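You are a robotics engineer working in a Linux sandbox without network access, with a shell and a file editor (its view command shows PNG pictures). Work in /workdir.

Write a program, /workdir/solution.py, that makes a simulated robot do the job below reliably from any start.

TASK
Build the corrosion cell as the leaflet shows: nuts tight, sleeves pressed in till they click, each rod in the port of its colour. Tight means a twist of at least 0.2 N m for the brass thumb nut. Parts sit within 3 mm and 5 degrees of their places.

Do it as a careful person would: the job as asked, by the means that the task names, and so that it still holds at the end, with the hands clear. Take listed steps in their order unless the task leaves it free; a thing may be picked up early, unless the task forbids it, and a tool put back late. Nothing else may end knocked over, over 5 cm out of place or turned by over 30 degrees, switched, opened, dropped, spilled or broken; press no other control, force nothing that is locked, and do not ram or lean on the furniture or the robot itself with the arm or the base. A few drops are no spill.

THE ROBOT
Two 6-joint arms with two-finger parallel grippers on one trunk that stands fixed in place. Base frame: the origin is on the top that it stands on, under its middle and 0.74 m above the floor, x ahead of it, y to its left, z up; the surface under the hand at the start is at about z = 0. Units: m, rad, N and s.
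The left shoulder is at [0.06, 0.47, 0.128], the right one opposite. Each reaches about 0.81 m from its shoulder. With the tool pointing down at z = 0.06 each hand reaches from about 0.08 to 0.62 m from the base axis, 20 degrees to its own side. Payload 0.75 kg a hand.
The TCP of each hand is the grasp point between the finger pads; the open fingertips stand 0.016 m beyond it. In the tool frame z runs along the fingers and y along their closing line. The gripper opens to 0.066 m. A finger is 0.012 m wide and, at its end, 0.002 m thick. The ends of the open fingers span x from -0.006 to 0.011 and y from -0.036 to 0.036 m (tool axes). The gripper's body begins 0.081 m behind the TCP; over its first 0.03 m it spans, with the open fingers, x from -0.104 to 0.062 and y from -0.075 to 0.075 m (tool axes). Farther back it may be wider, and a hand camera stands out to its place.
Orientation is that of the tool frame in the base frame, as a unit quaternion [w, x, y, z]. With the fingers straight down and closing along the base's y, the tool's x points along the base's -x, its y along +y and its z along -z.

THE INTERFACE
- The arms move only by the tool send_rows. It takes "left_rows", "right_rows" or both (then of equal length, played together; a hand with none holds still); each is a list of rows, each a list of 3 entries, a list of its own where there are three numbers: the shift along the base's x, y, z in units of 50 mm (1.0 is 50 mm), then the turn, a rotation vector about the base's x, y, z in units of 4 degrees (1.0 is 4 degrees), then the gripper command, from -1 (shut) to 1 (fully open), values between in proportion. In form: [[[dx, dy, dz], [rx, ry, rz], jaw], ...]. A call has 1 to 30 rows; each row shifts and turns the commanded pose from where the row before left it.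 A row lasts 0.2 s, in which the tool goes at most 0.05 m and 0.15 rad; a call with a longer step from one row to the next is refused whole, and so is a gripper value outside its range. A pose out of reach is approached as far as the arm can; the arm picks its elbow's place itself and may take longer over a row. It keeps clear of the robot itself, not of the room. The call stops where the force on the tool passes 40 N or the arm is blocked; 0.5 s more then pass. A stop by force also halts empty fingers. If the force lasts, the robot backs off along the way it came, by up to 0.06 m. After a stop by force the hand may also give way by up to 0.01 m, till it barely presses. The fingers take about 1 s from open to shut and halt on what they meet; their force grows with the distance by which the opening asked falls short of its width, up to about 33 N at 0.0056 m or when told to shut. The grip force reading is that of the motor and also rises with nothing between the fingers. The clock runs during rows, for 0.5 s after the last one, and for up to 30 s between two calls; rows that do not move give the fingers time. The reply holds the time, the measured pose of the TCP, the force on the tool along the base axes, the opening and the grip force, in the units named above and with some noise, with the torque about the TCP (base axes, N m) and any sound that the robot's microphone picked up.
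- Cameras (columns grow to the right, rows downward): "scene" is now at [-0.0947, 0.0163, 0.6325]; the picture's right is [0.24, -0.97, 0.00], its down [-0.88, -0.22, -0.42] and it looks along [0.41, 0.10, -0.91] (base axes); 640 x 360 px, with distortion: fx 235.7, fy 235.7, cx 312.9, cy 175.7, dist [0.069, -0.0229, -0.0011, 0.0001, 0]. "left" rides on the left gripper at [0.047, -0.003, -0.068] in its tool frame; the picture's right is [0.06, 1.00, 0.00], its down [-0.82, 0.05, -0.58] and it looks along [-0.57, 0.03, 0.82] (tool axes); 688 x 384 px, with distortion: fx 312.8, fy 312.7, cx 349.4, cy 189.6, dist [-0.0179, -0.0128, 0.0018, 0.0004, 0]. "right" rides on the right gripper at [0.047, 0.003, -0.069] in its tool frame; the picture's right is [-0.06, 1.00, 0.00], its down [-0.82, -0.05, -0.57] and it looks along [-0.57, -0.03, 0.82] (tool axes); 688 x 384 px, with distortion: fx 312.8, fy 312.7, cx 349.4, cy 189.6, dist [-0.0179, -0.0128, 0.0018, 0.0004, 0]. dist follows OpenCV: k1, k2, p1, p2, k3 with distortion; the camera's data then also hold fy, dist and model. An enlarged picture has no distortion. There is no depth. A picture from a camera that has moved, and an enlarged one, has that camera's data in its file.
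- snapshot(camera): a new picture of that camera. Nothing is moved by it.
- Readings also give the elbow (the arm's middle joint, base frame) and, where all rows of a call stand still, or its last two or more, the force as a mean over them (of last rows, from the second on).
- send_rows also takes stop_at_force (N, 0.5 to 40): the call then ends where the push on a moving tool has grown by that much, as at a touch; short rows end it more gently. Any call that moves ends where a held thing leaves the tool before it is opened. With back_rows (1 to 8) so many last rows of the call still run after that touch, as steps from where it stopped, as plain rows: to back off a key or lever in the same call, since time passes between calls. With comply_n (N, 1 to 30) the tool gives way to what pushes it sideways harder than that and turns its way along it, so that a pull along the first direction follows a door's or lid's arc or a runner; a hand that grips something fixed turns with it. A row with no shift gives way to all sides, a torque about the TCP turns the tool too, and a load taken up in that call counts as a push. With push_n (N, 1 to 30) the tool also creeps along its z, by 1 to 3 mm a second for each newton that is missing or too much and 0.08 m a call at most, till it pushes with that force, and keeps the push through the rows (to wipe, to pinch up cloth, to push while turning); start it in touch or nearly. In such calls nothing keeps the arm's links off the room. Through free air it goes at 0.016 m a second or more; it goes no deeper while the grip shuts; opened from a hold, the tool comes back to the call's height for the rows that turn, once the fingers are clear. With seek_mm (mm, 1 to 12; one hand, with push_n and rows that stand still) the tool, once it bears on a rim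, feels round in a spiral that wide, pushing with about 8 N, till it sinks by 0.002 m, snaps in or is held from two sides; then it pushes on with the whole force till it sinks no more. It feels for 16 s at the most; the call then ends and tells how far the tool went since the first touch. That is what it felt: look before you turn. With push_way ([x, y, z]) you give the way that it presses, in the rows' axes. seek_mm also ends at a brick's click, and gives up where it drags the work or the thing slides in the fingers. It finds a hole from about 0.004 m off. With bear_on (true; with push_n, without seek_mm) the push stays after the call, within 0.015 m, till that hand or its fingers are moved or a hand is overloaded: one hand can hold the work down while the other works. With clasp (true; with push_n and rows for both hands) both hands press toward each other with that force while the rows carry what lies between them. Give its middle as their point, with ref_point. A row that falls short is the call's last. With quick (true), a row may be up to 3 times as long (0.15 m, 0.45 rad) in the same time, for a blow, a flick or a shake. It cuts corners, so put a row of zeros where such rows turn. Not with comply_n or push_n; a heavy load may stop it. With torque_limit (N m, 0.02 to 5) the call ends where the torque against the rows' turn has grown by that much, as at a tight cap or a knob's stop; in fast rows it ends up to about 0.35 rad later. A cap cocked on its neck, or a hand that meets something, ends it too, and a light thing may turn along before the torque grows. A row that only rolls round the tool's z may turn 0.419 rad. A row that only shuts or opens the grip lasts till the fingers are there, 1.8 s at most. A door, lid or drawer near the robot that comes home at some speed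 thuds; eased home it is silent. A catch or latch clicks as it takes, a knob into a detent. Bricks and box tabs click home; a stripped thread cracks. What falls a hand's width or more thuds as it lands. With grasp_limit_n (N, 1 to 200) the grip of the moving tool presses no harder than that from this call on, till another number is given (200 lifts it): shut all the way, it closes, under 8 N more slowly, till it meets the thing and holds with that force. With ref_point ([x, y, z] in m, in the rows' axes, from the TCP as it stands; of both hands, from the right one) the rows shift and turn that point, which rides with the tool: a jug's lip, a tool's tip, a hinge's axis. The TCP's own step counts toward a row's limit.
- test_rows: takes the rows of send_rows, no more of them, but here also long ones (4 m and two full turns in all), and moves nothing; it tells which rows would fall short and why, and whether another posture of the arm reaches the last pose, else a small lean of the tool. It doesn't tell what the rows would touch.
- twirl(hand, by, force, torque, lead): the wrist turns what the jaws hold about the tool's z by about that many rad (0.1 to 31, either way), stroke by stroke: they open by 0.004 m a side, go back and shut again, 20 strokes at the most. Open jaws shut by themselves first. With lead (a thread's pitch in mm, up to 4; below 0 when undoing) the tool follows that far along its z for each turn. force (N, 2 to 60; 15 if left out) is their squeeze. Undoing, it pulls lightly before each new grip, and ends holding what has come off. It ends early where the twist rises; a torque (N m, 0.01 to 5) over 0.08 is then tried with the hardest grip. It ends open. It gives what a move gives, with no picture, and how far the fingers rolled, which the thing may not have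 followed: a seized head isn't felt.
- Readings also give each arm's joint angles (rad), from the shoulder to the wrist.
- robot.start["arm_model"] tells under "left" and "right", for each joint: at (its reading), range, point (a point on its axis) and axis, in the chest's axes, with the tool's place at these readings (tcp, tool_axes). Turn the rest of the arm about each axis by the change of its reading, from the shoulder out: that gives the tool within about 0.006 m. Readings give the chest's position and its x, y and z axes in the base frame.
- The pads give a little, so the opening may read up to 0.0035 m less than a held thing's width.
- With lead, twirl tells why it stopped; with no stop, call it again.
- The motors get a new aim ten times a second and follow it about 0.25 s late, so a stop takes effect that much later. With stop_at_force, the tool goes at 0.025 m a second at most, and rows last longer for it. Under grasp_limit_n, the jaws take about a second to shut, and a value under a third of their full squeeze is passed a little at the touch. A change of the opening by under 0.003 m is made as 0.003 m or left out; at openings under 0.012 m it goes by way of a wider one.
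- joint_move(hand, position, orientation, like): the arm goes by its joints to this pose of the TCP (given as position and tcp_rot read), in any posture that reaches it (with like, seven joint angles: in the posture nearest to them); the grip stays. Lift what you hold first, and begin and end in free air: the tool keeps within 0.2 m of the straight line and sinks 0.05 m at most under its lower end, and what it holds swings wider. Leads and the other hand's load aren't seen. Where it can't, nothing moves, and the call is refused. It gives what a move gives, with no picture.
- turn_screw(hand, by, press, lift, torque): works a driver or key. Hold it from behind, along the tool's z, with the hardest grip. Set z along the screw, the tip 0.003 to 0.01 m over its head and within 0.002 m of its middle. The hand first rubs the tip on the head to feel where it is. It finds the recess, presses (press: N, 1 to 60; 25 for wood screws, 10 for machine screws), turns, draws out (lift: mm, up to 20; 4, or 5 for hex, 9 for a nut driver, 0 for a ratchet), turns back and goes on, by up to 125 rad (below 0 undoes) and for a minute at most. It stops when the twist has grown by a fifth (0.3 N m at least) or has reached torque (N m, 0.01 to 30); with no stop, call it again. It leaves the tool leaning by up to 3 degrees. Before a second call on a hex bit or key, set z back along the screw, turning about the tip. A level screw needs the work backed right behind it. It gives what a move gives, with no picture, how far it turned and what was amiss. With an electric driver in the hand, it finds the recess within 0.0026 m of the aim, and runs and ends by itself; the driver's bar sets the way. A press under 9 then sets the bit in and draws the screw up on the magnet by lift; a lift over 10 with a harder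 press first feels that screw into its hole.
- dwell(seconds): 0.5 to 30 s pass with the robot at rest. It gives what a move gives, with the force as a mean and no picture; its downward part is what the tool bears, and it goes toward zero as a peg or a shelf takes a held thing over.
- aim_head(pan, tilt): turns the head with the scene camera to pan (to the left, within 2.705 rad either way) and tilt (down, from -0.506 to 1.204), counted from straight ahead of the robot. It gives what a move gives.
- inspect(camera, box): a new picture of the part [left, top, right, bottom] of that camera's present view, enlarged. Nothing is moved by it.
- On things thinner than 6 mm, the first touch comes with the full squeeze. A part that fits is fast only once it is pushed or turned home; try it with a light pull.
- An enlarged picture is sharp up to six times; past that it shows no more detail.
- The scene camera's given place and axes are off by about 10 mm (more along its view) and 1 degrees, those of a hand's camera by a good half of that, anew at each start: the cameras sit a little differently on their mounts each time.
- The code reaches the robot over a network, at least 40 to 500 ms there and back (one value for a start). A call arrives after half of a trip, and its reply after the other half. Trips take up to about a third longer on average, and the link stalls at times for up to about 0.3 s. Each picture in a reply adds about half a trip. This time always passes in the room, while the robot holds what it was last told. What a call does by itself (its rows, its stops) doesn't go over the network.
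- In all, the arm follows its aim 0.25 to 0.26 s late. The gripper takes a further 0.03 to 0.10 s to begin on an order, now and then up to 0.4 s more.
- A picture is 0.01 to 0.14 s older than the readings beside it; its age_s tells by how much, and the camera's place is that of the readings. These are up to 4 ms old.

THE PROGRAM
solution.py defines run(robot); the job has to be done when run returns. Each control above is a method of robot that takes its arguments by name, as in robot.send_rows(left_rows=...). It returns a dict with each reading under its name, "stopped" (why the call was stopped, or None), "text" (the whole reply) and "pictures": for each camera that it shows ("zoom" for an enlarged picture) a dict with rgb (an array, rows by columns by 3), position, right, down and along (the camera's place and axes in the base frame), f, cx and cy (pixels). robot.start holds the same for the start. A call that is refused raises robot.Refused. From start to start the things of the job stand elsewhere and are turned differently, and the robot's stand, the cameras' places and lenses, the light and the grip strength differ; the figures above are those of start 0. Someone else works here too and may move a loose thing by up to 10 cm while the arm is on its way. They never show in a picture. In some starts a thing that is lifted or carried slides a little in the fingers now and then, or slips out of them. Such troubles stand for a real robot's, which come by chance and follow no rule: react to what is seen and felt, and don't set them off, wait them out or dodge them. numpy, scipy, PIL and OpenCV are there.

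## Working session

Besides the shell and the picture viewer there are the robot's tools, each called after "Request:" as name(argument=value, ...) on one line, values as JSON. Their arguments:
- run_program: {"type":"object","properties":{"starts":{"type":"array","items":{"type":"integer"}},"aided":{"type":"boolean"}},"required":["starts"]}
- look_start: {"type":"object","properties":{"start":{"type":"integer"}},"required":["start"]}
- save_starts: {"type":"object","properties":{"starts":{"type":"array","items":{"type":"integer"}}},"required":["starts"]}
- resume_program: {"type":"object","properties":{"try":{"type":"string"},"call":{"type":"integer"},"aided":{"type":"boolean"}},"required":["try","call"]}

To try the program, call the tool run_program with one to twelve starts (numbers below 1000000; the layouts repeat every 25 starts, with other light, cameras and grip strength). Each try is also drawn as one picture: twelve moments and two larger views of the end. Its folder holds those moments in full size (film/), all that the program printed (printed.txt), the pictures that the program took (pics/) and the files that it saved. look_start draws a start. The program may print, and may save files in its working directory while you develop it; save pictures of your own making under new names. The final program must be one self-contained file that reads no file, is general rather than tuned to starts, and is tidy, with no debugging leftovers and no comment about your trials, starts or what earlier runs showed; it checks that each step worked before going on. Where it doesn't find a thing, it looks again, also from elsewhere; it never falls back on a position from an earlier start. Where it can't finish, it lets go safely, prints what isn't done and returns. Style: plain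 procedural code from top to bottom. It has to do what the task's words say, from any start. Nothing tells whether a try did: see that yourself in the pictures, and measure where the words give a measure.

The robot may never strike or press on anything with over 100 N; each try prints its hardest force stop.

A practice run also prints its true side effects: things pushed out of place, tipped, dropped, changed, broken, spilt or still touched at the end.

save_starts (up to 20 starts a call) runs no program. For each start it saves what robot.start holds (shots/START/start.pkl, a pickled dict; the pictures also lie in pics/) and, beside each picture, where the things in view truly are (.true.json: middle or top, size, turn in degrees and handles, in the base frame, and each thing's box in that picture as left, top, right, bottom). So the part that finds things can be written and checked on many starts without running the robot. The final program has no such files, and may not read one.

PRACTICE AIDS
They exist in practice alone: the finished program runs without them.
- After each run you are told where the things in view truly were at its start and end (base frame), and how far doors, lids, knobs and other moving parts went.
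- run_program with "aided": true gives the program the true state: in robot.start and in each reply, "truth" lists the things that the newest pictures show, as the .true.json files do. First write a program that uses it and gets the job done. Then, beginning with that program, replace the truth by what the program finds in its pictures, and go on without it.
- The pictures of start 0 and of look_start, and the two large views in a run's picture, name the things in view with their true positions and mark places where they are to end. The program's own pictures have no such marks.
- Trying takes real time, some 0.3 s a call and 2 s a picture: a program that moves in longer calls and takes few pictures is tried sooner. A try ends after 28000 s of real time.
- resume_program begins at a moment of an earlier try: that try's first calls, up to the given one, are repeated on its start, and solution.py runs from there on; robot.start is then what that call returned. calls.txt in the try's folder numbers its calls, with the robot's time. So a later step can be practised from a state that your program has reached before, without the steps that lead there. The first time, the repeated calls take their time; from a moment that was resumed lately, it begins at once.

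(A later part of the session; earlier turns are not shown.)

View /workdir/my/a.png

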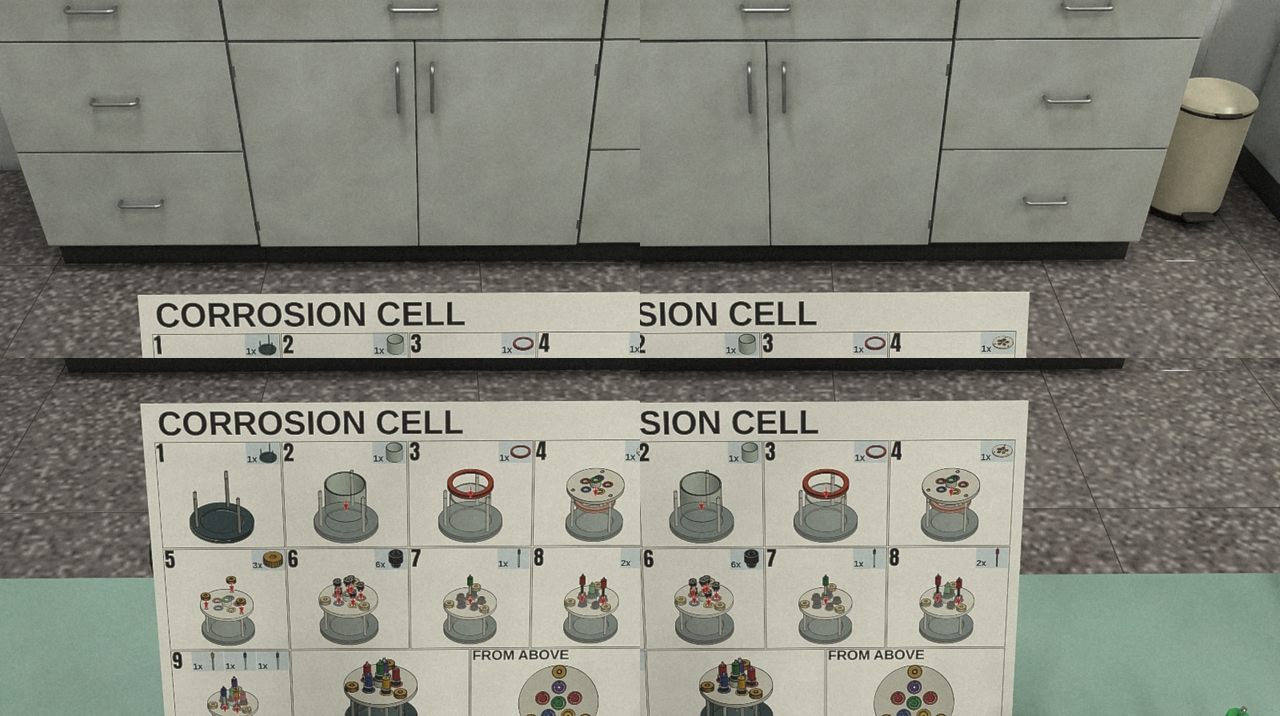

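View /workdir/my/b.png

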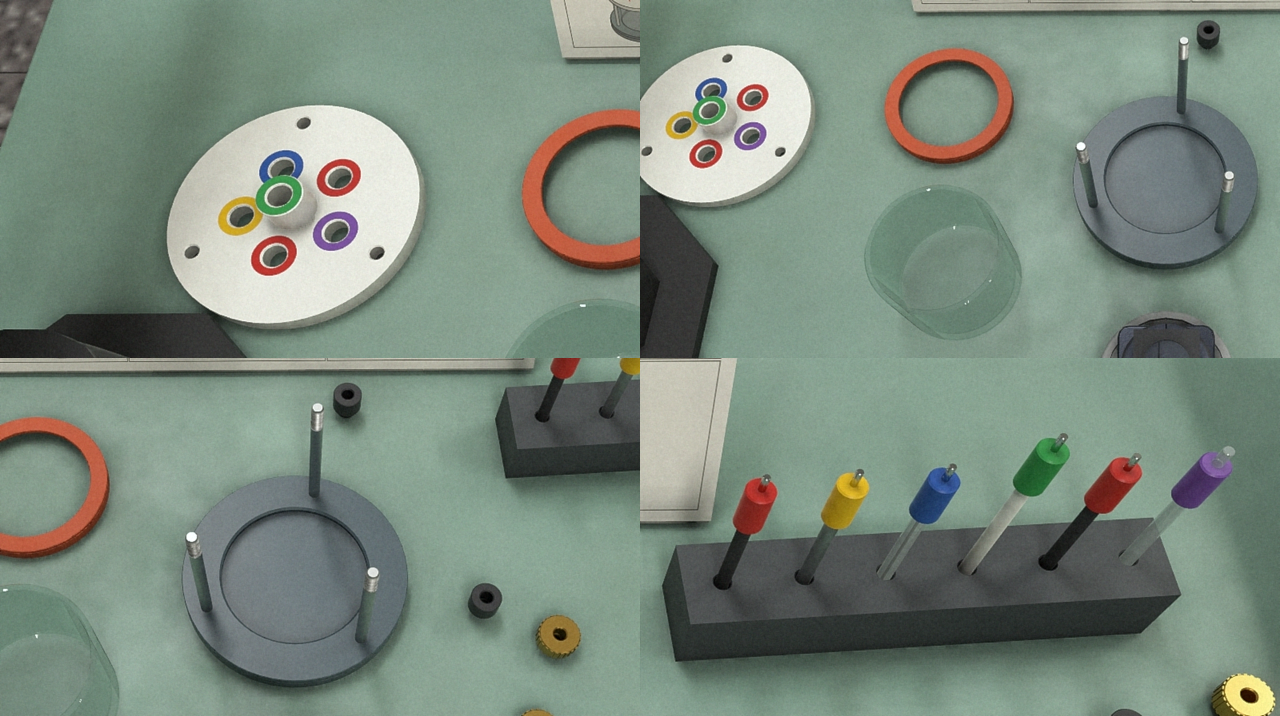

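View /workdir/runs/003_start1/film.png

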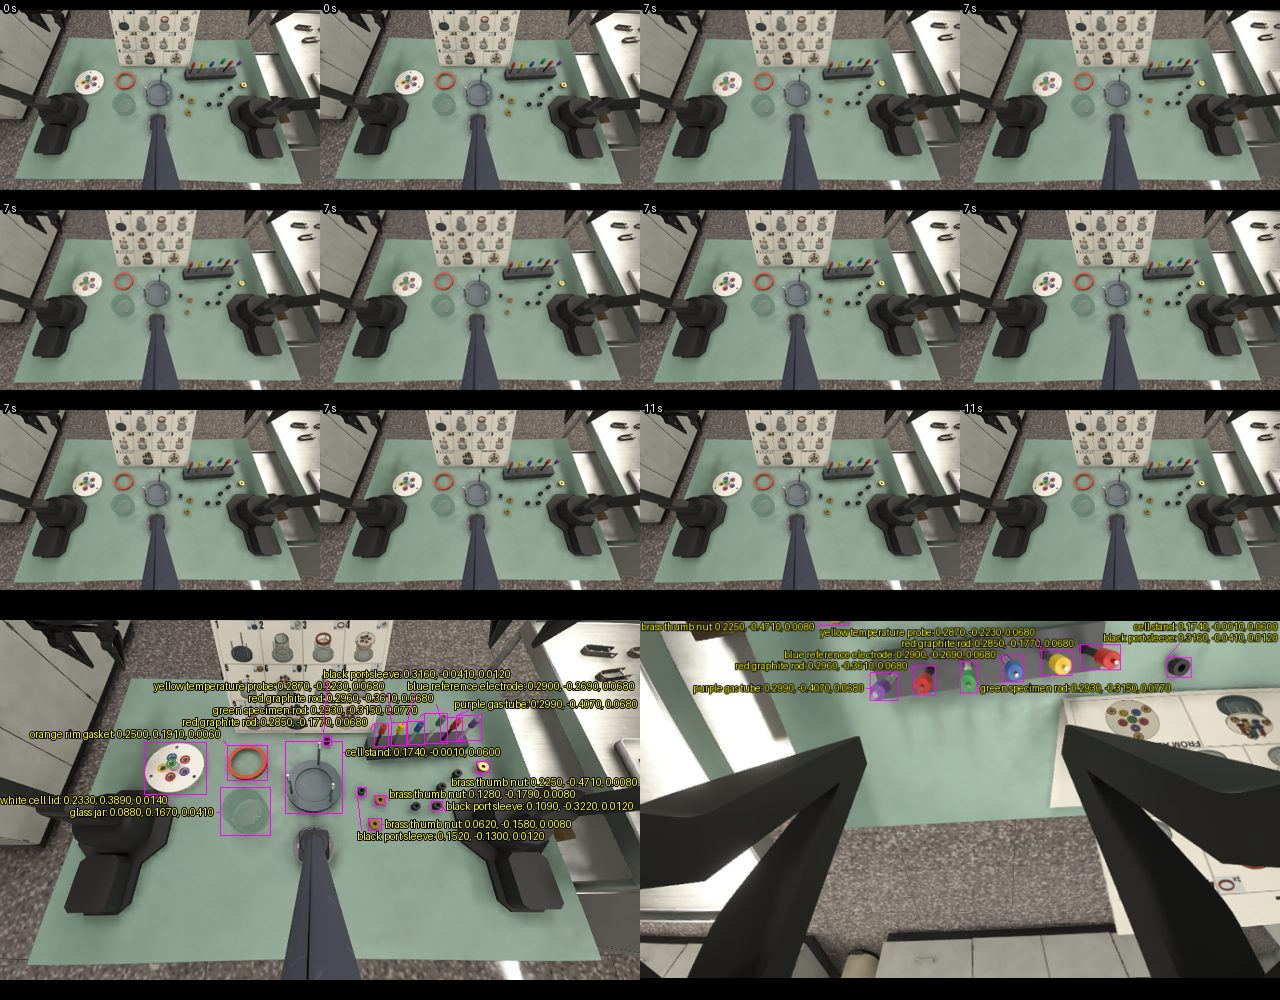

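```bash
cd /workdir; cat > solution.py <<'E'
import numpy as np, cv2, pickle
def proj(p,P):
    d=np.array(P)-p['position']
    z=d@p['along']; x=d@p['right']/z; y=d@p['down']/z
    k=p['dist']; r2=x*x+y*y; s=1+k[0]*r2+k[1]*r2*r2
    return p['cx']+p['f']*x*s, p['cy']+p['fy']*y*s
def run(robot):
    r=robot.aim_head(pan=0.0,tilt=0.75)
    for c in [(270,170),(345,170),(270,200),(345,200),(270,225),(345,225)]:
        r=robot.inspect(camera='scene',box=[c[0]-44,c[1]-25,c[0]+44,c[1]+25])
    print(r['text'])
    r=robot.aim_head(pan=0.0,tilt=1.2)
    r=robot.snapshot(camera='scene')
    p=r['pictures']['scene']
    for t in r['truth']:
        if t['name'].split()[-1] in('stand','jar','gasket','lid','sleeve','nut'):
            u,v=proj(p,t['centre'])
            robot.inspect(camera='scene',box=[int(u-53),int(v-30),int(u+53),int(v+30)])
E
```

```text
(no output)
```

Request:
run_program(starts=[1], aided=true)

```text
start 1: the program ran to its end; ended at 15 s after 19 calls; force stops 0; side effects: none; picture: runs/004_start1/film.png
truly, at the start (base frame, m): cell stand middle [0.174, -0.001, 0.06], turned -103.0 degrees; glass jar middle [0.088, 0.167, 0.041], turned -83.0 degrees; orange rim gasket middle [0.25, 0.191, 0.006], turned -68.0 degrees; white cell lid middle [0.233, 0.389, 0.014], turned 152.0 degrees; green specimen rod middle [0.293, -0.315, 0.077], turned -86.0 degrees; purple gas tube middle [0.299, -0.407, 0.068], turned -86.0 degrees; red graphite rod middle [0.285, -0.177, 0.068], turned -86.0 degrees; red graphite rod middle [0.296, -0.361, 0.068], turned -86.0 degrees; blue reference electrode middle [0.29, -0.269, 0.068], turned -86.0 degrees; yellow temperature probe middle [0.287, -0.223, 0.068], turned -86.0 degrees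; brass thumb nut middle [0.062, -0.158, 0.008], turned -109.0 degrees; brass thumb nut middle [0.225, -0.471, 0.008], turned -143.0 degrees; brass thumb nut middle [0.128, -0.179, 0.008], turned 120.0 degrees; black port sleeve middle [0.109, -0.322, 0.012], turned 56.0 degrees; black port sleeve middle [0.316, -0.041, 0.012], turned -126.0 degrees; black port sleeve middle [0.152, -0.13, 0.012], turned -1.0 degrees
truly, at the end (base frame, m): cell stand middle [0.174, -0.001, 0.06], turned -103.0 degrees; glass jar middle [0.088, 0.167, 0.041], turned -83.0 degrees; orange rim gasket middle [0.25, 0.191, 0.006], turned -68.0 degrees; white cell lid middle [0.233, 0.389, 0.014], turned 152.0 degrees; green specimen rod middle [0.293, -0.315, 0.077], turned -86.0 degrees; purple gas tube middle [0.299, -0.407, 0.068], turned -86.0 degrees; red graphite rod middle [0.285, -0.177, 0.068], turned -86.0 degrees; red graphite rod middle [0.296, -0.361, 0.068], turned -86.0 degrees; blue reference electrode middle [0.29, -0.269, 0.068], turned -86.0 degrees; yellow temperature probe middle [0.287, -0.223, 0.068], turned -86.0 degrees; brass thumb nut middle [0.062, -0.158, 0.008], turned -109.0 degrees; brass thumb nut middle [0.225, -0.471, 0.008], turned -143.0 degrees; brass thumb nut middle [0.128, -0.179, 0.008], turned 120.0 degrees; black port sleeve middle [0.109, -0.322, 0.012], turned 56.0 degrees; black port sleeve middle [0.316, -0.041, 0.012], turned -126.0 degrees; black port sleeve middle [0.152, -0.13, 0.012], turned -1.0 degrees
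7.21 times; it has an f, cx and cy of its own
```

```bash
cd /workdir; cat > my/tile.py <<'E'
import cv2,numpy as np,sys
# usage: tile.py out cols scale files...
out=sys.argv[1]; cols=int(sys.argv[2]); sc=float(sys.argv[3]); fs=sys.argv[4:]
I=[]
for f in fs:
    im=cv2.imread(f); 
    im=cv2.resize(im,(int(640*sc),int(358*sc)),interpolation=cv2.INTER_AREA)
    cv2.putText(im,f.split('/')[-1][:-4],(3,14),0,0.45,(0,255,255),1)
    I.append(im)
while len(I)%cols: I.append(np.zeros_like(I[0]))
cv2.imwrite(out,np.vstack([np.hstack(I[i:i+cols]) for i in range(0,len(I),cols)]))
E
cd runs/004_start1/pics; ls *.png; Z=($(ls *zoom.png)); python3 /workdir/my/tile.py /workdir/my/a.png 2 1 ${Z[@]:0:6};  python3 /workdir/my/tile.py /workdir/my/b.png 2 1 ${Z[@]:6:4} ${Z[11]} ${Z[14]}
```

```text
000_left.png
000_right.png
000_scene.png
002_zoom.png
003_zoom.png
004_zoom.png
005_zoom.png
006_zoom.png
007_zoom.png
010_scene.png
011_zoom.png
012_zoom.png
013_zoom.png
014_zoom.png
015_zoom.png
016_zoom.png
017_zoom.png
018_zoom.png
020_zoom.png
021_zoom.png
```

View /workdir/my/a.png

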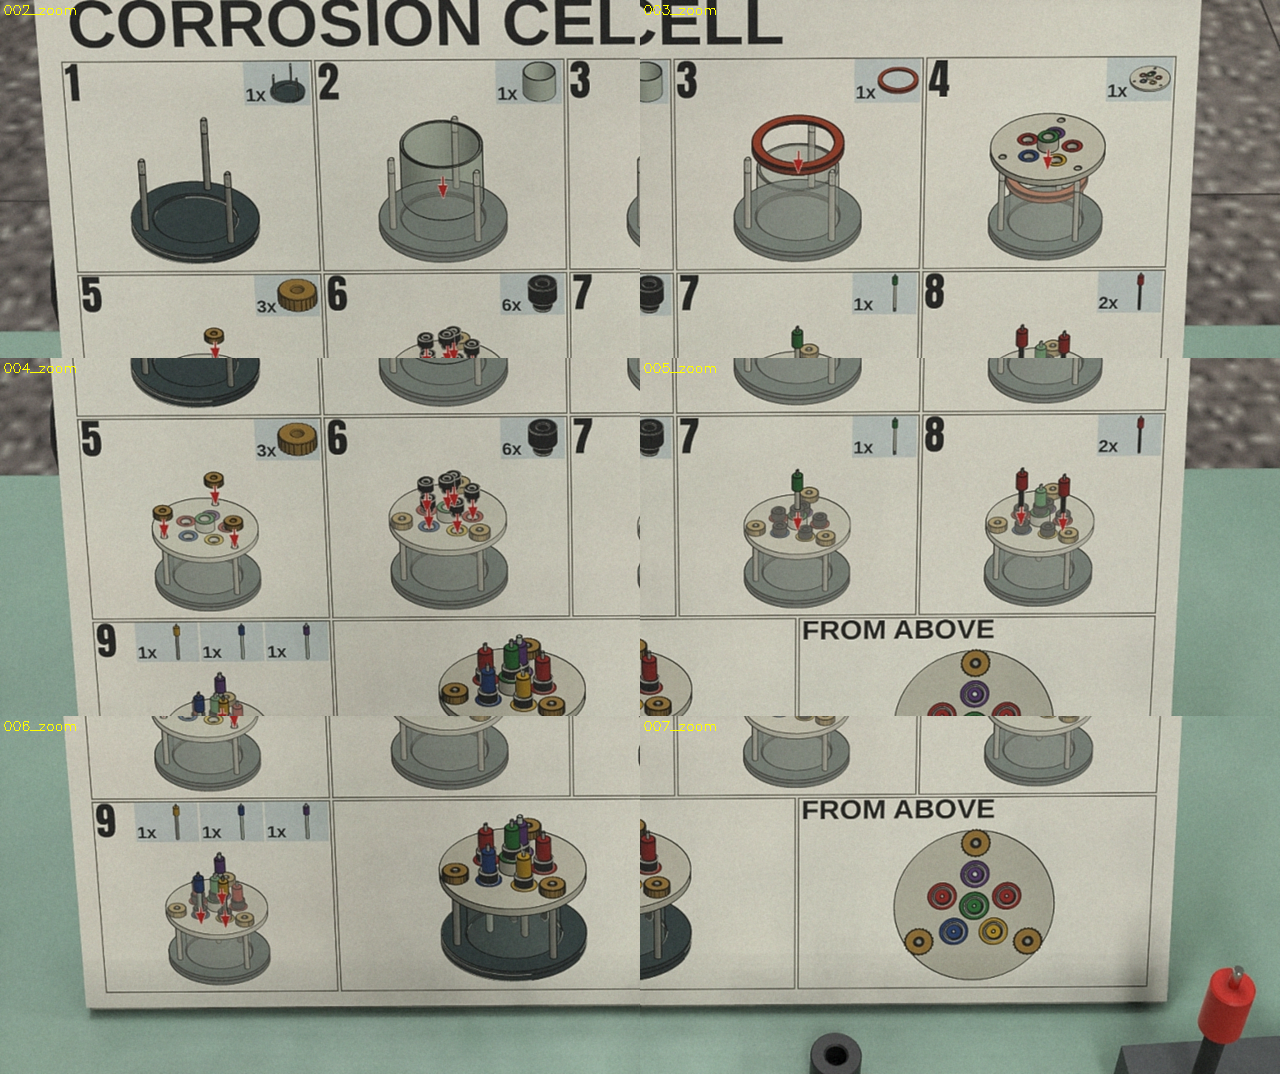

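View /workdir/my/b.png

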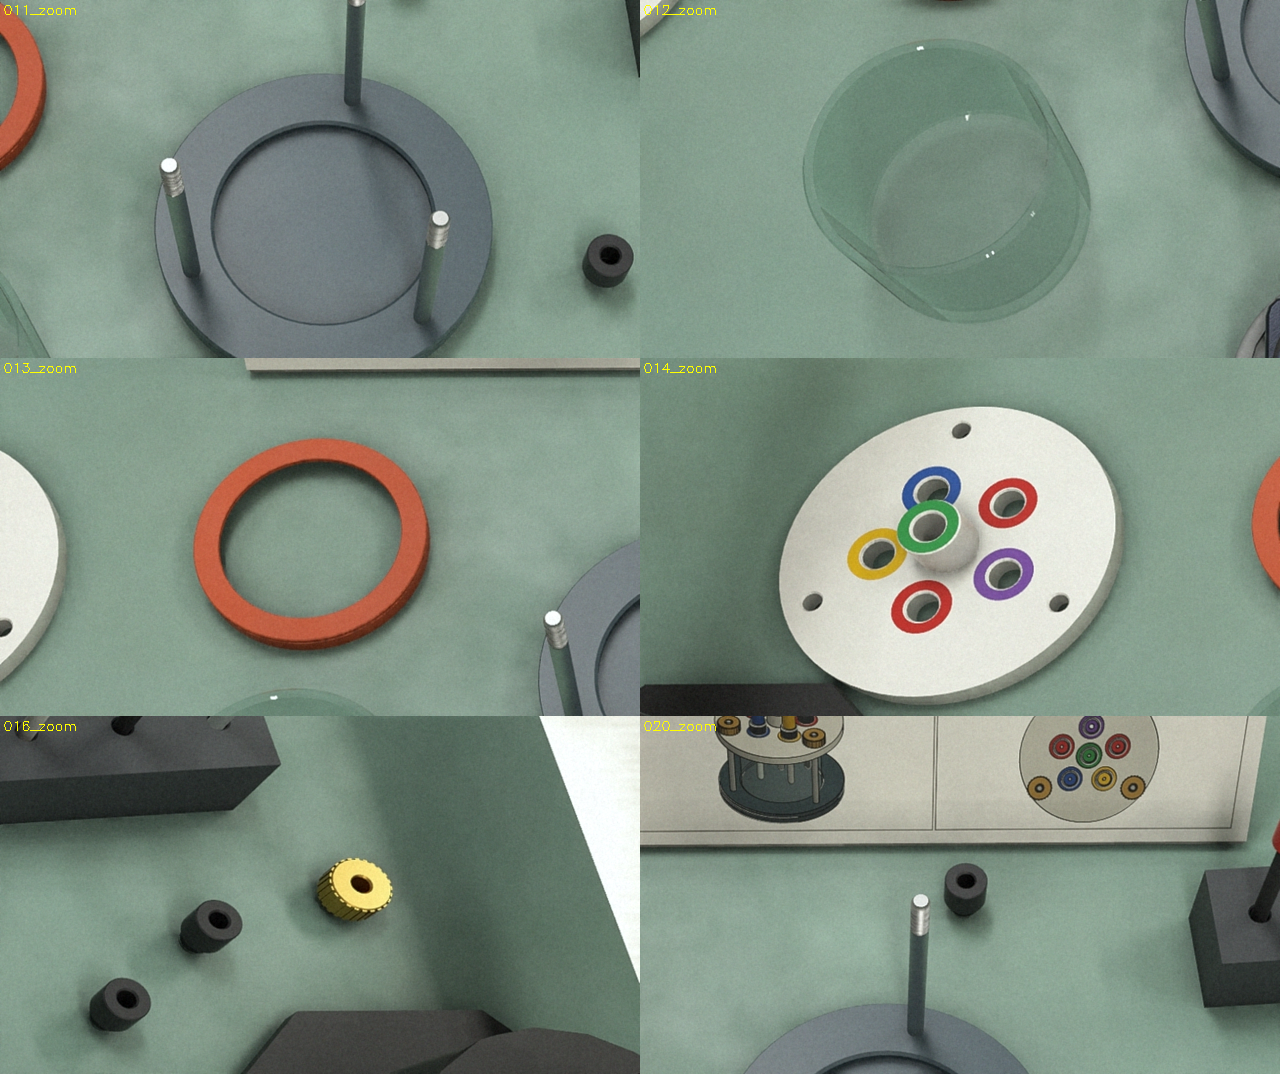

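```bash
cd /workdir
cat > solution.py <<'E'
import numpy as np, cv2, pickle, os, time
def run(robot):
    print(os.getcwd(), os.path.exists('/workdir/my/tile.py'))
    def go(d,n=1,jaw=1,rot=(0,0,0),z=0,**k):
        t=time.time()
        rows=[[[x/0.05/n for x in d],[x/4/n for x in rot],jaw]]*n+[[[0,0,0],[0,0,0],jaw]]*z
        r=robot.send_rows(right_rows=rows,**k)
        print(d,n,'->',r['right_position'],r['right_tcp_rot'],r['right_ft_force'],r['clock'],r['stopped'],round(time.time()-t,2),list(r.get('pictures',{})))
        return r
    print(robot.start['right_position'])
    r=go((0,0,0)); print(r['text'])
    r=go((0,0.1,-0.1),5); print(r['text'])
    for i in range(3): go((0,0,0))
    for ax in range(3):
        for s in (1,-1):
            for i in range(8):
                d=[0,0,0]; d[ax]=0.001*s
                go(d)
    t=time.time(); r=robot.snapshot(camera='right'); print(time.time()-t)
    t=time.time(); r['pictures']['right']['rgb'].shape; print(time.time()-t)
    t=time.time(); r=robot.inspect(camera='right',box=[200,100,400,212]); print(time.time()-t)
    print({k:(v if k!='rgb' else v.shape) for k,v in r['pictures']['zoom'].items()})
    r=robot.test_rows(right_rows=[[[2,4,-2],[0,0,0],1],[[2,4,0],[0,0,0],1]]); print(r)
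E
```

```text
(no output)
```

Request:
run_program(starts=[1])

```text
start 1: the program ran to its end; ended at 65 s after 56 calls; force stops 0; side effects: none; picture: runs/005_start1/film.png
truly, at the start (base frame, m): cell stand middle [0.174, -0.001, 0.06], turned -103.0 degrees; glass jar middle [0.088, 0.167, 0.041], turned -83.0 degrees; orange rim gasket middle [0.25, 0.191, 0.006], turned -68.0 degrees; white cell lid middle [0.233, 0.389, 0.014], turned 152.0 degrees; green specimen rod middle [0.293, -0.315, 0.077], turned -86.0 degrees; purple gas tube middle [0.299, -0.407, 0.068], turned -86.0 degrees; red graphite rod middle [0.285, -0.177, 0.068], turned -86.0 degrees; red graphite rod middle [0.296, -0.361, 0.068], turned -86.0 degrees; blue reference electrode middle [0.29, -0.269, 0.068], turned -86.0 degrees; yellow temperature probe middle [0.287, -0.223, 0.068], turned -86.0 degrees; brass thumb nut middle [0.062, -0.158, 0.008], turned -109.0 degrees; brass thumb nut middle [0.225, -0.471, 0.008], turned -143.0 degrees; brass thumb nut middle [0.128, -0.179, 0.008], turned 120.0 degrees; black port sleeve middle [0.109, -0.322, 0.012], turned 56.0 degrees; black port sleeve middle [0.316, -0.041, 0.012], turned -126.0 degrees; black port sleeve middle [0.152, -0.13, 0.012], turned -1.0 degrees
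truly, at the end (base frame, m): cell stand middle [0.174, -0.001, 0.06], turned -103.0 degrees; glass jar middle [0.088, 0.167, 0.041], turned -83.0 degrees; orange rim gasket middle [0.25, 0.191, 0.006], turned -68.0 degrees; white cell lid middle [0.233, 0.389, 0.014], turned 152.0 degrees; green specimen rod middle [0.293, -0.315, 0.077], turned -86.0 degrees; purple gas tube middle [0.299, -0.407, 0.068], turned -86.0 degrees; red graphite rod middle [0.285, -0.177, 0.068], turned -86.0 degrees; red graphite rod middle [0.296, -0.361, 0.068], turned -86.0 degrees; blue reference electrode middle [0.29, -0.269, 0.068], turned -86.0 degrees; yellow temperature probe middle [0.287, -0.223, 0.068], turned -86.0 degrees; brass thumb nut middle [0.062, -0.158, 0.008], turned -109.0 degrees; brass thumb nut middle [0.225, -0.471, 0.008], turned -143.0 degrees; brass thumb nut middle [0.128, -0.179, 0.008], turned 120.0 degrees; black port sleeve middle [0.109, -0.322, 0.012], turned 56.0 degrees; black port sleeve middle [0.316, -0.041, 0.012], turned -126.0 degrees; black port sleeve middle [0.152, -0.13, 0.012], turned -1.0 degrees
 [4.8, 6.1, 3.6] 43.1 None 0.68 []
[0, -0.001, 0] 1 -> [0.2742, -0.2154, 0.2428] [-0.007, 0.0, 1.0, -0.008] [4.9, 6.6, 1.7] 44.2 None 0.69 []
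[0, 0, 0.001] 1 -> [0.2739, -0.2158, 0.2428] [-0.008, 0.0, 1.0, -0.008] [3.2, 5.0, 0.0] 45.4 None 0.66 []
[0, 0, 0.001] 1 -> [0.2736, -0.2167, 0.2427] [-0.009, 0.0, 1.0, -0.009] [2.5, 2.7, -2.1] 46.6 None 0.67 []
[0, 0, 0.001] 1 -> [0.2735, -0.2171, 0.2432] [-0.01, 0.0, 1.0, -0.01] [-0.1, 0.1, -3.4] 47.8 None 0.9 []
[0, 0, 0.001] 1 -> [0.2735, -0.2172, 0.2435] [-0.01, 0.0, 1.0, -0.01] [0.6, 1.2, -4.2] 48.9 None 0.65 []
[0, 0, 0.001] 1 -> [0.2726, -0.2179, 0.2439] [-0.011, 0.0, 1.0, -0.012] [0.9, 1.5, -4.3] 50.1 None 0.67 []
[0, 0, 0.001] 1 -> [0.2725, -0.218, 0.2442] [-0.011, 0.0, 1.0, -0.012] [0.4, 1.0, -3.5] 51.2 None 0.65 []
[0, 0, 0.001] 1 -> [0.2728, -0.218, 0.2461] [-0.011, 0.0, 1.0, -0.011] [-0.6, -1.2, -4.6] 52.4 None 0.69 []
[0, 0, 0.001] 1 -> [0.2726, -0.2179, 0.2475] [-0.011, 0.0, 1.0, -0.011] [-0.4, -0.6, -4.8] 53.6 None 0.9 []
[0, 0, -0.001] 1 -> [0.2727, -0.218, 0.2481] [-0.011, 0.0, 1.0, -0.01] [0.9, 1.1, -2.6] 54.8 None 0.71 []
[0, 0, -0.001] 1 -> [0.2727, -0.2179, 0.2482] [-0.011, 0.0, 1.0, -0.01] [1.1, 0.9, 0.0] 56.0 None 0.67 []
[0, 0, -0.001] 1 -> [0.273, -0.2175, 0.2483] [-0.009, 0.0, 1.0, -0.01] [2.8, 2.3, 1.6] 57.1 None 0.7 []
[0, 0, -0.001] 1 -> [0.2734, -0.2171, 0.2471] [-0.008, 0.0, 1.0, -0.008] [5.0, 5.0, 4.1] 58.4 None 0.73 []
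[0, 0, -0.001] 1 -> [0.2733, -0.2171, 0.2458] [-0.008, 0.0, 1.0, -0.008] [5.6, 6.1, 3.7] 59.5 None 0.89 []
[0, 0, -0.001] 1 -> [0.2733, -0.2171, 0.2444] [-0.008, 0.0, 1.0, -0.008] [4.6, 7.1, 4.8] 60.7 None 0.66 []
[0, 0, -0.001] 1 -> [0.2734, -0.2171, 0.2443] [-0.008, 0.0, 1.0, -0.008] [2.8, 3.6, 2.7] 61.9 None 0.72 []
[0, 0, -0.001] 1 -> [0.2736, -0.2168, 0.244] [-0.007, 0.0, 1.0, -0.007] [3.9, 5.8, 4.6] 63.0 None 0.73 []
0.7529537677764893
7.62939453125e-06
0.8676080703735352
{'position': array([ 0.2277, -0.214 ,  0.3132]), 'right': array([ 0.0594,  0.9981, -0.0155]), 'down': array([ 0.8241, -0.0403,  0.565 ]), 'along': array([ 0.5632, -0.0464, -0.8249]), 'f': 1057.7, 'cx': 512.9, 'cy': 306.3, 'age_s': 0.046, 'rgb': (382, 688, 3)}
{'stopped': None, 'text': 'right hand would fall short: row 2 (row 2: the arm is stretched; short by 0.211 m and 0.0 rad; no clear posture reaches the last pose from here)', 'right hand would fall short': 'row 2 (row 2: the arm is stretched; short by 0.211 m and 0.0 rad; no clear posture reaches the last pose from here)', 'pictures': {}}
```

```bash
cd /workdir/runs; d=$(ls -d * | tail -1); cat $d/printed.txt | cut -c1-900; ls $d/pics | wc -l
```

```text
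/workdir/runs/005_start1 True
[0.273, -0.3174, 0.3458]
(0, 0, 0) 1 -> [0.2729, -0.3173, 0.3458] [-0.005, -0.001, 1.0, -0.004] [-1.5, -1.0, -1.4] 1.0 None 0.63 []
clock: 1.0
left_position: [0.3957, 0.4692, 0.2037]
left_tcp_rot: [-0.006, 0.0, 1.0, 0.001]
left_ft_force: [1.6, -0.2, 1.3]
left_mean force: [1.58, -0.33, 0.84]
left_ft_torque: [0.0, 0.11, 0.01]
left_gripper_width: 0.0659
left_grip_force: 0.1
left_joint angles: [0.002, -0.066, 0.0, 1.731, -0.002, 1.491, 0.002]
left_elbow: [0.0988, 0.4701, 0.4308]
right_position: [0.2729, -0.3173, 0.3458]
right_tcp_rot: [-0.005, -0.001, 1.0, -0.004]
right_ft_force: [-1.5, -1.0, -1.4]
right_mean force: [-0.81, -0.75, -2.2]
right_ft_torque: [0.07, -0.19, -0.04]
right_gripper_width: 0.0659
right_grip_force: 0.0
right_joint angles: [0.623, -0.241, 0.0, 1.429, 0.0, 1.967, 0.62]
right_elbow: [0.049, -0.478, 0.4341]
right joints allow a turn about the tool's z of: [2.443, -3.665]
chest position: [-0.0002, 0.0001, 0.1281]
chest axes: [[1.0, 0.0, 0.0], [0.0, 1.0, 0.0], [0.0, 0.0, 1.0]]
head pan, tilt: [0.021, 1.201]
(0, 0.1, -0.1) 5 -> [0.2752, -0.2168, 0.2473] [-0.003, -0.003, 1.0, -0.003] [0.2, 1.1, 4.0] 3.0 None 1.21 []
clock: 3.0
left_position: [0.3957, 0.4692, 0.2036]
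left_tcp_rot: [-0.006, 0.0, 1.0, 0.001]
left_ft_force: [2.4, -0.1, 1.3]
left_ft_torque: [-0.01, 0.1, 0.01]
left_gripper_width: 0.0659
left_grip_force: 0.1
left_joint angles: [0.002, -0.066, 0.0, 1.731, -0.002, 1.491, 0.002]
left_elbow: [0.0988, 0.4701, 0.4308]
right_position: [0.2752, -0.2168, 0.2473]
right_tcp_rot: [-0.003, -0.003, 1.0, -0.003]
right_ft_force: [0.2, 1.1, 4.0]
right_ft_torque: [-0.16, 0.05, -0.01]
right_gripper_width: 0.0659
right_grip_force: 0.0
right_joint angles: [0.866, -0.084, 0.0, 1.606, 0.002, 1.628, 0.86]
right_elbow: [0.0821, -0.4439, 0.432]
right joints allow a turn about the tool's z of: [2.094, -3.84]
chest position: [-0.0002, 0.0001, 0.1281]
chest axes: [[1.0, 0.0, 0.0], [0.0, 1.0, 0.0], [0.0, 0.0, 1.0]]
head pan, tilt: [0.021, 1.201]
(0, 0, 0) 1 -> [0.2754, -0.2166, 0.2464] [-0.003, -0.002, 1.0, -0.003] [0.2, 0.8, 2.7] 4.2 None 0.73 []
(0, 0, 0) 1 -> [0.2753, -0.2166, 0.2462] [-0.003, -0.002, 1.0, -0.003] [0.4, -0.8, 3.8] 5.4 None 0.71 []
(0, 0, 0) 1 -> [0.2753, -0.2166, 0.2459] [-0.004, -0.002, 1.0, -0.004] [0.7, -0.3, 2.6] 6.5 None 0.87 []
[0.001, 0, 0] 1 -> [0.2752, -0.2169, 0.2456] [-0.004, -0.002, 1.0, -0.004] [0.4, 0.9, 3.1] 7.7 None 0.7 []
[0.001, 0, 0] 1 -> [0.2752, -0.217, 0.2454] [-0.004, -0.002, 1.0, -0.004] [0.4, 0.6, 0.5] 8.9 None 0.71 []
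[0.001, 0, 0] 1 -> [0.2752, -0.2171, 0.2453] [-0.004, -0.002, 1.0, -0.004] [-1.1, -0.8, 0.0] 10.1 None 0.69 []
[0.001, 0, 0] 1 -> [0.2761, -0.2177, 0.2452] [-0.004, -0.001, 1.0, -0.004] [-2.0, -1.9, -1.1] 11.2 None 0.69 []
[0.001, 0, 0] 1 -> [0.2762, -0.2177, 0.2452] [-0.004, -0.001, 1.0, -0.004] [-1.7, -1.3, -1.8] 12.4 None 0.91 []
[0.001, 0, 0] 1 -> [0.2774, -0.2185, 0.2447] [-0.005, -0.001, 1.0, -0.005] [-3.9, -3.5, -3.8] 13.6 None 0.73 []
[0.001, 0, 0] 1 -> [0.2787, -0.2195, 0.2446] [-0.005, -0.001, 1.0, -0.005] [-5.3, -4.7, -4.2] 14.8 None 0.7 []
[0.001, 0, 0] 1 -> [0.2788, -0.2194, 0.2448] [-0.005, -0.001, 1.0, -0.005] [-4.1, -4.4, -3.9] 16.0 None 0.73 []
[-0.001, 0, 0] 1 -> [0.2789, -0.2193, 0.2449] [-0.005, -0.001, 1.0, -0.005] [-3.5, -3.9, -2.8] 17.2 None 0.73 []
[-0.001, 0, 0] 1 -> [0.2789, -0.2193, 0.245] [-0.005, -0.001, 1.0, -0.005] [-1.0, -1.0, -1.9] 18.3 None 0.92 []
[-0.001, 0, 0] 1 -> [0.2786, -0.219, 0.2448] [-0.005, -0.001, 1.0, -0.005] [-0.4, -0.6, -0.5] 19.6 None 0.74 []
[-0.001, 0, 0] 1 -> [0.2782, -0.2186, 0.2448] [-0.005, -0.002, 1.0, -0.005] [0.6, 0.0, -0.3] 20.7 None 0.7 []
[-0.001, 0, 0] 1 -> [0.277, -0.2177, 0.2449] [-0.005, -0.002, 1.0, -0.005] [1.4, 1.5, 1.4] 21.9 None 0.75 []
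[-0.001, 0, 0] 1 -> [0.276, -0.2177, 0.2443] [-0.006, -0.002, 1.0, -0.006] [3.6, 3.4, 4.6] 23.1 None 0.83 []
[-0.001, 0, 0] 1 -> [0.2754, -0.2176, 0.2439] [-0.007, -0.002, 1.0, -0.007] [4.3, 5.3, 3.6] 24.4 None 0.93 []
[-0.001, 0, 0] 1 -> [0.274, -0.218, 0.2419] [-0.009, -0.001, 1.0, -0.009] [5.7, 7.4, 4.5] 25.6 None 0.68 []
[0, 0.001, 0] 1 -> [0.2729, -0.2175, 0.2419] [-0.009, -0.001, 1.0, -0.01] [2.6, 4.8, 2.3] 26.7 None 0.62 []
[0, 0.001, 0] 1 -> [0.2722, -0.2164, 0.2419] [-0.008, -0.001, 1.0, -0.009] [3.1, 2.6, 1.8] 27.9 None 0.63 []
[0, 0.001, 0] 1 -> [0.2719, -0.2162, 0.2419] [-0.008, -0.001, 1.0, -0.008] [0.6, 0.2, -0.9] 29.0 None 0.66 []
[0, 0.001, 0] 1 -> [0.2714, -0.2155, 0.242] [-0.008, -0.001, 1.0, -0.008] [-3.0, -4.2, -4.6] 30.2 None 0.87 []
[0, 0.001, 0] 1 -> [0.2715, -0.2154, 0.2423] [-0.007, -0.001, 1.0, -0.008] [-3.4, -3.7, -3.7] 31.4 None 0.71 []
[0, 0.001, 0] 1 -> [0.2705, -0.2137, 0.2433] [-0.006, -0.002, 1.0, -0.006] [-3.7, -5.5, -5.3] 32.5 None 0.7 []
[0, 0.001, 0] 1 -> [0.2705, -0.2129, 0.2441] [-0.005, -0.002, 1.0, -0.006] [-5.5, -5.8, -4.5] 33.7 None 0.7 []
[0, 0.001, 0] 1 -> [0.2712, -0.2118, 0.2438] [-0.006, -0.002, 1.0, -0.006] [-4.5, -4.5, -4.3] 34.9 None 0.71 []
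[0, -0.001, 0] 1 -> [0.2713, -0.2116, 0.2439] [-0.006, -0.002, 1.0, -0.006] [-0.8, -3.2, -2.0] 36.0 None 0.88 []
[0, -0.001, 0] 1 -> [0.2713, -0.2116, 0.244] [-0.006, -0.002, 1.0, -0.006] [-3.3, -4.0, -2.7] 37.2 None 0.69 []
[0, -0.001, 0] 1 -> [0.2721, -0.2118, 0.2441] [-0.006, -0.001, 1.0, -0.006] [-1.2, -0.6, -1.0] 38.4 None 0.66 []
[0, -0.001, 0] 1 -> [0.2725, -0.2122, 0.2441] [-0.006, 0.0, 1.0, -0.006] [-0.2, 1.0, 0.8] 39.6 None 0.68 []
[0, -0.001, 0] 1 -> [0.2729, -0.2127, 0.2439] [-0.006, 0.0, 1.0, -0.006] [4.4, 4.7, 3.2] 40.7 None 0.65 []
[0, -0.001, 0] 1 -> [0.2726, -0.2134, 0.2433] [-0.007, 0.0, 1.0, -0.007] [5.0, 6.4, 3.3] 41.9 None 0.9 []
[0, -0.001, 0] 1 -> [0.2735, -0.2143, 0.2426] [-0.007, 0.0, 1.0, -0.008] [4.8, 6.1, 3.6] 43.1 None 0.68 []
[0, -0.001, 0] 1 -> [0.2742, -0.2154, 0.2428] [-0.007, 0.0, 1.0, -0.008] [4.9, 6.6, 1.7] 44.2 None 0.69 []
[0, 0, 0.001] 1 -> [0.2739, -0.2158, 0.2428] [-0.008, 0.0, 1.0, -0.008] [3.2, 5.0, 0.0] 45.4 None 0.66 []
[0, 0, 0.001] 1 -> [0.2736, -0.2167, 0.2427] [-0.009, 0.0, 1.0, -0.009] [2.5, 2.7, -2.1] 46.6 None 0.67 []
[0, 0, 0.001] 1 -> [0.2735, -0.2171, 0.2432] [-0.01, 0.0, 1.0, -0.01] [-0.1, 0.1, -3.4] 47.8 None 0.9 []
[0, 0, 0.001] 1 -> [0.2735, -0.2172, 0.2435] [-0.01, 0.0, 1.0, -0.01] [0.6, 1.2, -4.2] 48.9 None 0.65 []
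[0, 0, 0.001] 1 -> [0.2726, -0.2179, 0.2439] [-0.011, 0.0, 1.0, -0.012] [0.9, 1.5, -4.3] 50.1 None 0.67 []
[0, 0, 0.001] 1 -> [0.2725, -0.218, 0.2442] [-0.011, 0.0, 1.0, -0.012] [0.4, 1.0, -3.5] 51.2 None 0.65 []
[0, 0, 0.001] 1 -> [0.2728, -0.218, 0.2461] [-0.011, 0.0, 1.0, -0.011] [-0.6, -1.2, -4.6] 52.4 None 0.69 []
[0, 0, 0.001] 1 -> [0.2726, -0.2179, 0.2475] [-0.011, 0.0, 1.0, -0.011] [-0.4, -0.6, -4.8] 53.6 None 0.9 []
[0, 0, -0.001] 1 -> [0.2727, -0.218, 0.2481] [-0.011, 0.0, 1.0, -0.01] [0.9, 1.1, -2.6] 54.8 None 0.71 []
[0, 0, -0.001] 1 -> [0.2727, -0.2179, 0.2482] [-0.011, 0.0, 1.0, -0.01] [1.1, 0.9, 0.0] 56.0 None 0.67 []
[0, 0, -0.001] 1 -> [0.273, -0.2175, 0.2483] [-0.009, 0.0, 1.0, -0.01] [2.8, 2.3, 1.6] 57.1 None 0.7 []
[0, 0, -0.001] 1 -> [0.2734, -0.2171, 0.2471] [-0.008, 0.0, 1.0, -0.008] [5.0, 5.0, 4.1] 58.4 None 0.73 []
[0, 0, -0.001] 1 -> [0.2733, -0.2171, 0.2458] [-0.008, 0.0, 1.0, -0.008] [5.6, 6.1, 3.7] 59.5 None 0.89 []
[0, 0, -0.001] 1 -> [0.2733, -0.2171, 0.2444] [-0.008, 0.0, 1.0, -0.008] [4.6, 7.1, 4.8] 60.7 None 0.66 []
[0, 0, -0.001] 1 -> [0.2734, -0.2171, 0.2443] [-0.008, 0.0, 1.0, -0.008] [2.8, 3.6, 2.7] 61.9 None 0.72 []
[0, 0, -0.001] 1 -> [0.2736, -0.2168, 0.244] [-0.007, 0.0, 1.0, -0.007] [3.9, 5.8, 4.6] 63.0 None 0.73 []
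0.7529537677764893
7.62939453125e-06
0.8676080703735352
{'position': array([ 0.2277, -0.214 ,  0.3132]), 'right': array([ 0.0594,  0.9981, -0.0155]), 'down': array([ 0.8241, -0.0403,  0.565 ]), 'along': array([ 0.5632, -0.0464, -0.8249]), 'f': 1057.7, 'cx': 512.9, 'cy': 306.3, 'age_s': 0.046, 'rgb': (382, 688, 3)}
{'stopped': None, 'text': 'right hand would fall short: row 2 (row 2: the arm is stretched; short by 0.211 m and 0.0 rad; no clear posture reaches the last pose from here)', 'right hand would fall short': 'row 2 (row 2: the arm is stretched; short by 0.211 m and 0.0 rad; no clear posture reaches the last pose from here)', 'pictures': {}}
10
```

```bash
cd /workdir; cat > my/devlib.py <<'E'
import numpy as np, cv2, pickle, os, time, math
from scipy.spatial.transform import Rotation as Rot
def Rx(a): c,s=math.cos(a),math.sin(a); return np.array([[1,0,0],[0,c,-s],[0,s,c]])
def Ry(a): c,s=math.cos(a),math.sin(a); return np.array([[c,0,s],[0,1,0],[-s,0,c]])
def Rz(a): c,s=math.cos(a),math.sin(a); return np.array([[c,-s,0],[s,c,0],[0,0,1]])
def rexp(w): return Rot.from_rotvec(w).as_matrix()
def rlog(R): return Rot.from_matrix(R).as_rotvec()
def quatR(q): return Rot.from_quat([q[1],q[2],q[3],q[0]]).as_matrix()
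SH={'left':np.array([0.06,0.47,0.128]),'right':np.array([0.06,-0.47,0.128])}
UA=np.array([0.05955,0,0.3]); FA=0.3; HA=0.1997
def qread(r,h):
    q=np.array(r[h+'_joint angles'])[[0,1,3,4,5,6]]
    return q*np.array([-1,1,1,-1,1,-1]) if h=='left' else q
def fk(h,q):
    R=Rz(q[0])@Ry(q[1]); p=SH[h]+R@UA
    R=R@Ry(q[2]); p=p+R[:,2]*FA
    R=R@Rz(q[3])@Ry(q[4])@Rz(q[5])
    return p+R[:,2]*HA,R
def ik(h,p,R):
    w=p-R[:,2]*HA-SH[h]
    q0=math.atan2(w[1],w[0]); r=math.hypot(w[0],w[1]); d=math.hypot(r,w[2]); L=np.linalg.norm(UA); o=math.atan2(UA[0],UA[2])
    c=(d*d-L*L-FA*FA)/(2*L*FA)
    if abs(c)>1: return None
    b=math.acos(c)
    a=math.atan2(r,w[2])-math.atan2(FA*math.sin(b),L+FA*math.cos(b))
    q1=a-o; q2=b+o
    M=(Rz(q0)@Ry(q1+q2)).T@R
    q4=math.acos(np.clip(M[2,2],-1,1)); q3=math.atan2(M[1,2],M[0,2]); q5=math.atan2(M[2,1],-M[2,0])
    return np.array([q0,q1,q2,q3,q4,q5])
def down(yaw=0,pitch=0,roll=0):
    """tool down; yaw about base z; pitch outward (fingers toward +x of the yawed frame); roll about tool z"""
    return Rz(yaw)@Ry(math.pi-pitch)@Rz(roll)
def az(h,p): return math.atan2(p[1]-SH[h][1],p[0]-SH[h][0])
class Dev:
    def __init__(s,robot):
        s.rb=robot; s.r=robot.start; s.log=[]; s.cmd={}; s.jaw={}
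        for h in SH:
            s.cmd[h]=s.pose(h); s.jaw[h]=1.0
        s.f=open('log.txt','w')
    def pr(s,*a): print(*a,file=s.f,flush=True)
    def pose(s,h): return np.array(s.r[h+'_position']),quatR(s.r[h+'_tcp_rot'])
    def path(s,h,poses,jaw=None,**k):
        if jaw is not None: s.jaw[h]=jaw
        rows=[]; p,R=s.cmd[h]
        for p1,R1 in poses:
            rows.append([((p1-p)/0.05).tolist(),(np.degrees(rlog(R1@R.T))/4).tolist(),s.jaw[h]]); p,R=p1,R1
        s.cmd[h]=(p,R)
        for i in range(0,len(rows),30):
            s.r=s.rb.send_rows(**{h+'_rows':rows[i:i+30]},**k)
            if s.r['stopped']: s.pr('STOP',s.r['stopped']); s.cmd[h]=s.pose(h); break
        s.log.append(dict(kind='move',h=h,cmd=s.cmd[h],r={k:v for k,v in s.r.items() if k not in('pictures','text')}))
        return s.r
    def move(s,h,p,R,v=0.03,w=0.12,still=0,**k):
        p0,R0=s.cmd[h]; p=np.array(p,float); dw=rlog(R@R0.T)
        n=max(1,int(math.ceil(max(np.linalg.norm(p-p0)/v,np.linalg.norm(dw)/w))))
        return s.path(h,[(p0+(p-p0)*t,rexp(dw*t)@R0) for t in np.arange(1,n+1)/n]+[(p,R)]*still,**k)
    def jmove(s,h,p,R,step=0.07,still=0,**k):
        q0=ik(h,*s.cmd[h]); q1=ik(h,np.array(p,float),R)
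        n=max(1,int(math.ceil(np.abs(q1-q0).max()/step)))
        while True:
            P=[fk(h,q0+(q1-q0)*t) for t in np.arange(0,n+1)/n]
            if all(np.linalg.norm(a[0]-b[0])<0.04 and np.linalg.norm(rlog(a[1]@b[1].T))<0.14 for a,b in zip(P,P[1:])): break
            n+=1
        return s.path(h,P[1:]+[P[-1]]*still,**k)
    def snap(s,cam,box=None,tag=''):
        r=s.rb.snapshot(camera=cam) if box is None else s.rb.inspect(camera=cam,box=[int(b) for b in box])
        p=list(r['pictures'].values())[0]
        s.log.append(dict(kind='pic',cam=cam,tag=tag,pic=p,truth=r.get('truth'),r={k:v for k,v in s.r.items() if k not in('pictures','text')}))
        return p
    def save(s): pickle.dump(s.log,open('log.pkl','wb'))
def truth(r,name): return [t for t in r['truth'] if name in t['name']]
E
cat > solution.py <<'E'
import sys; sys.path.insert(0,'/workdir/my')
from devlib import *
def run(robot):
    D=Dev(robot)
    for h,p in (('right',[0.25,-0.1,0.22]),):
        R=down(az(h,p))
        D.jmove(h,p,R,still=2)
        q0=ik(h,np.array(p),R)
        for j in range(6):
            A=0.02 if j<3 else 0.04
            for t in [1,0.75,0.5,0.25,0,-0.25,-0.5,-1,-0.75,-0.5,-0.25,0,0.25,0.5,1,0]:
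                q=q0.copy(); q[j]+=A*t
                D.move(h,*fk(h,q),still=1)
                D.pr(j,'%.4f'%(A*t),np.round((ik(h,*D.pose(h))-q0)*1000,1),np.round((qread(D.r,h)-q0)*1000,0),D.r[h+'_ft_force'],D.r[h+'_ft_torque'])
    D.jmove('right',[0.25,-0.4,0.3],down(0.3))
    h='left'
    c=np.array(truth(robot.start,'lid')[0]['centre'])
    rng=np.random.default_rng(0)
    for i in range(24):
        pitch=rng.uniform(-0.3,0.5); roll=rng.uniform(-2.4,2.4); dist=rng.uniform(0.2,0.32)
        for t in range(100):
            R=down(az(h,c)+rng.uniform(-.3,.3),pitch,roll)
            look=R@np.array([-0.33,0,0.944]); cam=c-look*dist; p=cam-R@np.array([0.047,0,-0.068])
            q=ik(h,p,R)
            if q is not None and q[4]<2.1 and q[1]>-1.2 and q[2]<2.7 and p[2]>0.1 and abs(q[3])<1 and abs(q[5])<2.9 and np.hypot(*(p-SH[h])[:2])>0.17: break
            pitch=rng.uniform(-0.3,0.5); roll=rng.uniform(-2.4,2.4); dist=rng.uniform(0.2,0.32)
        D.jmove(h,p,R,step=0.12,still=2)
        D.snap(h,tag='lid')
    D.save()
E
```

```text
(no output)
```

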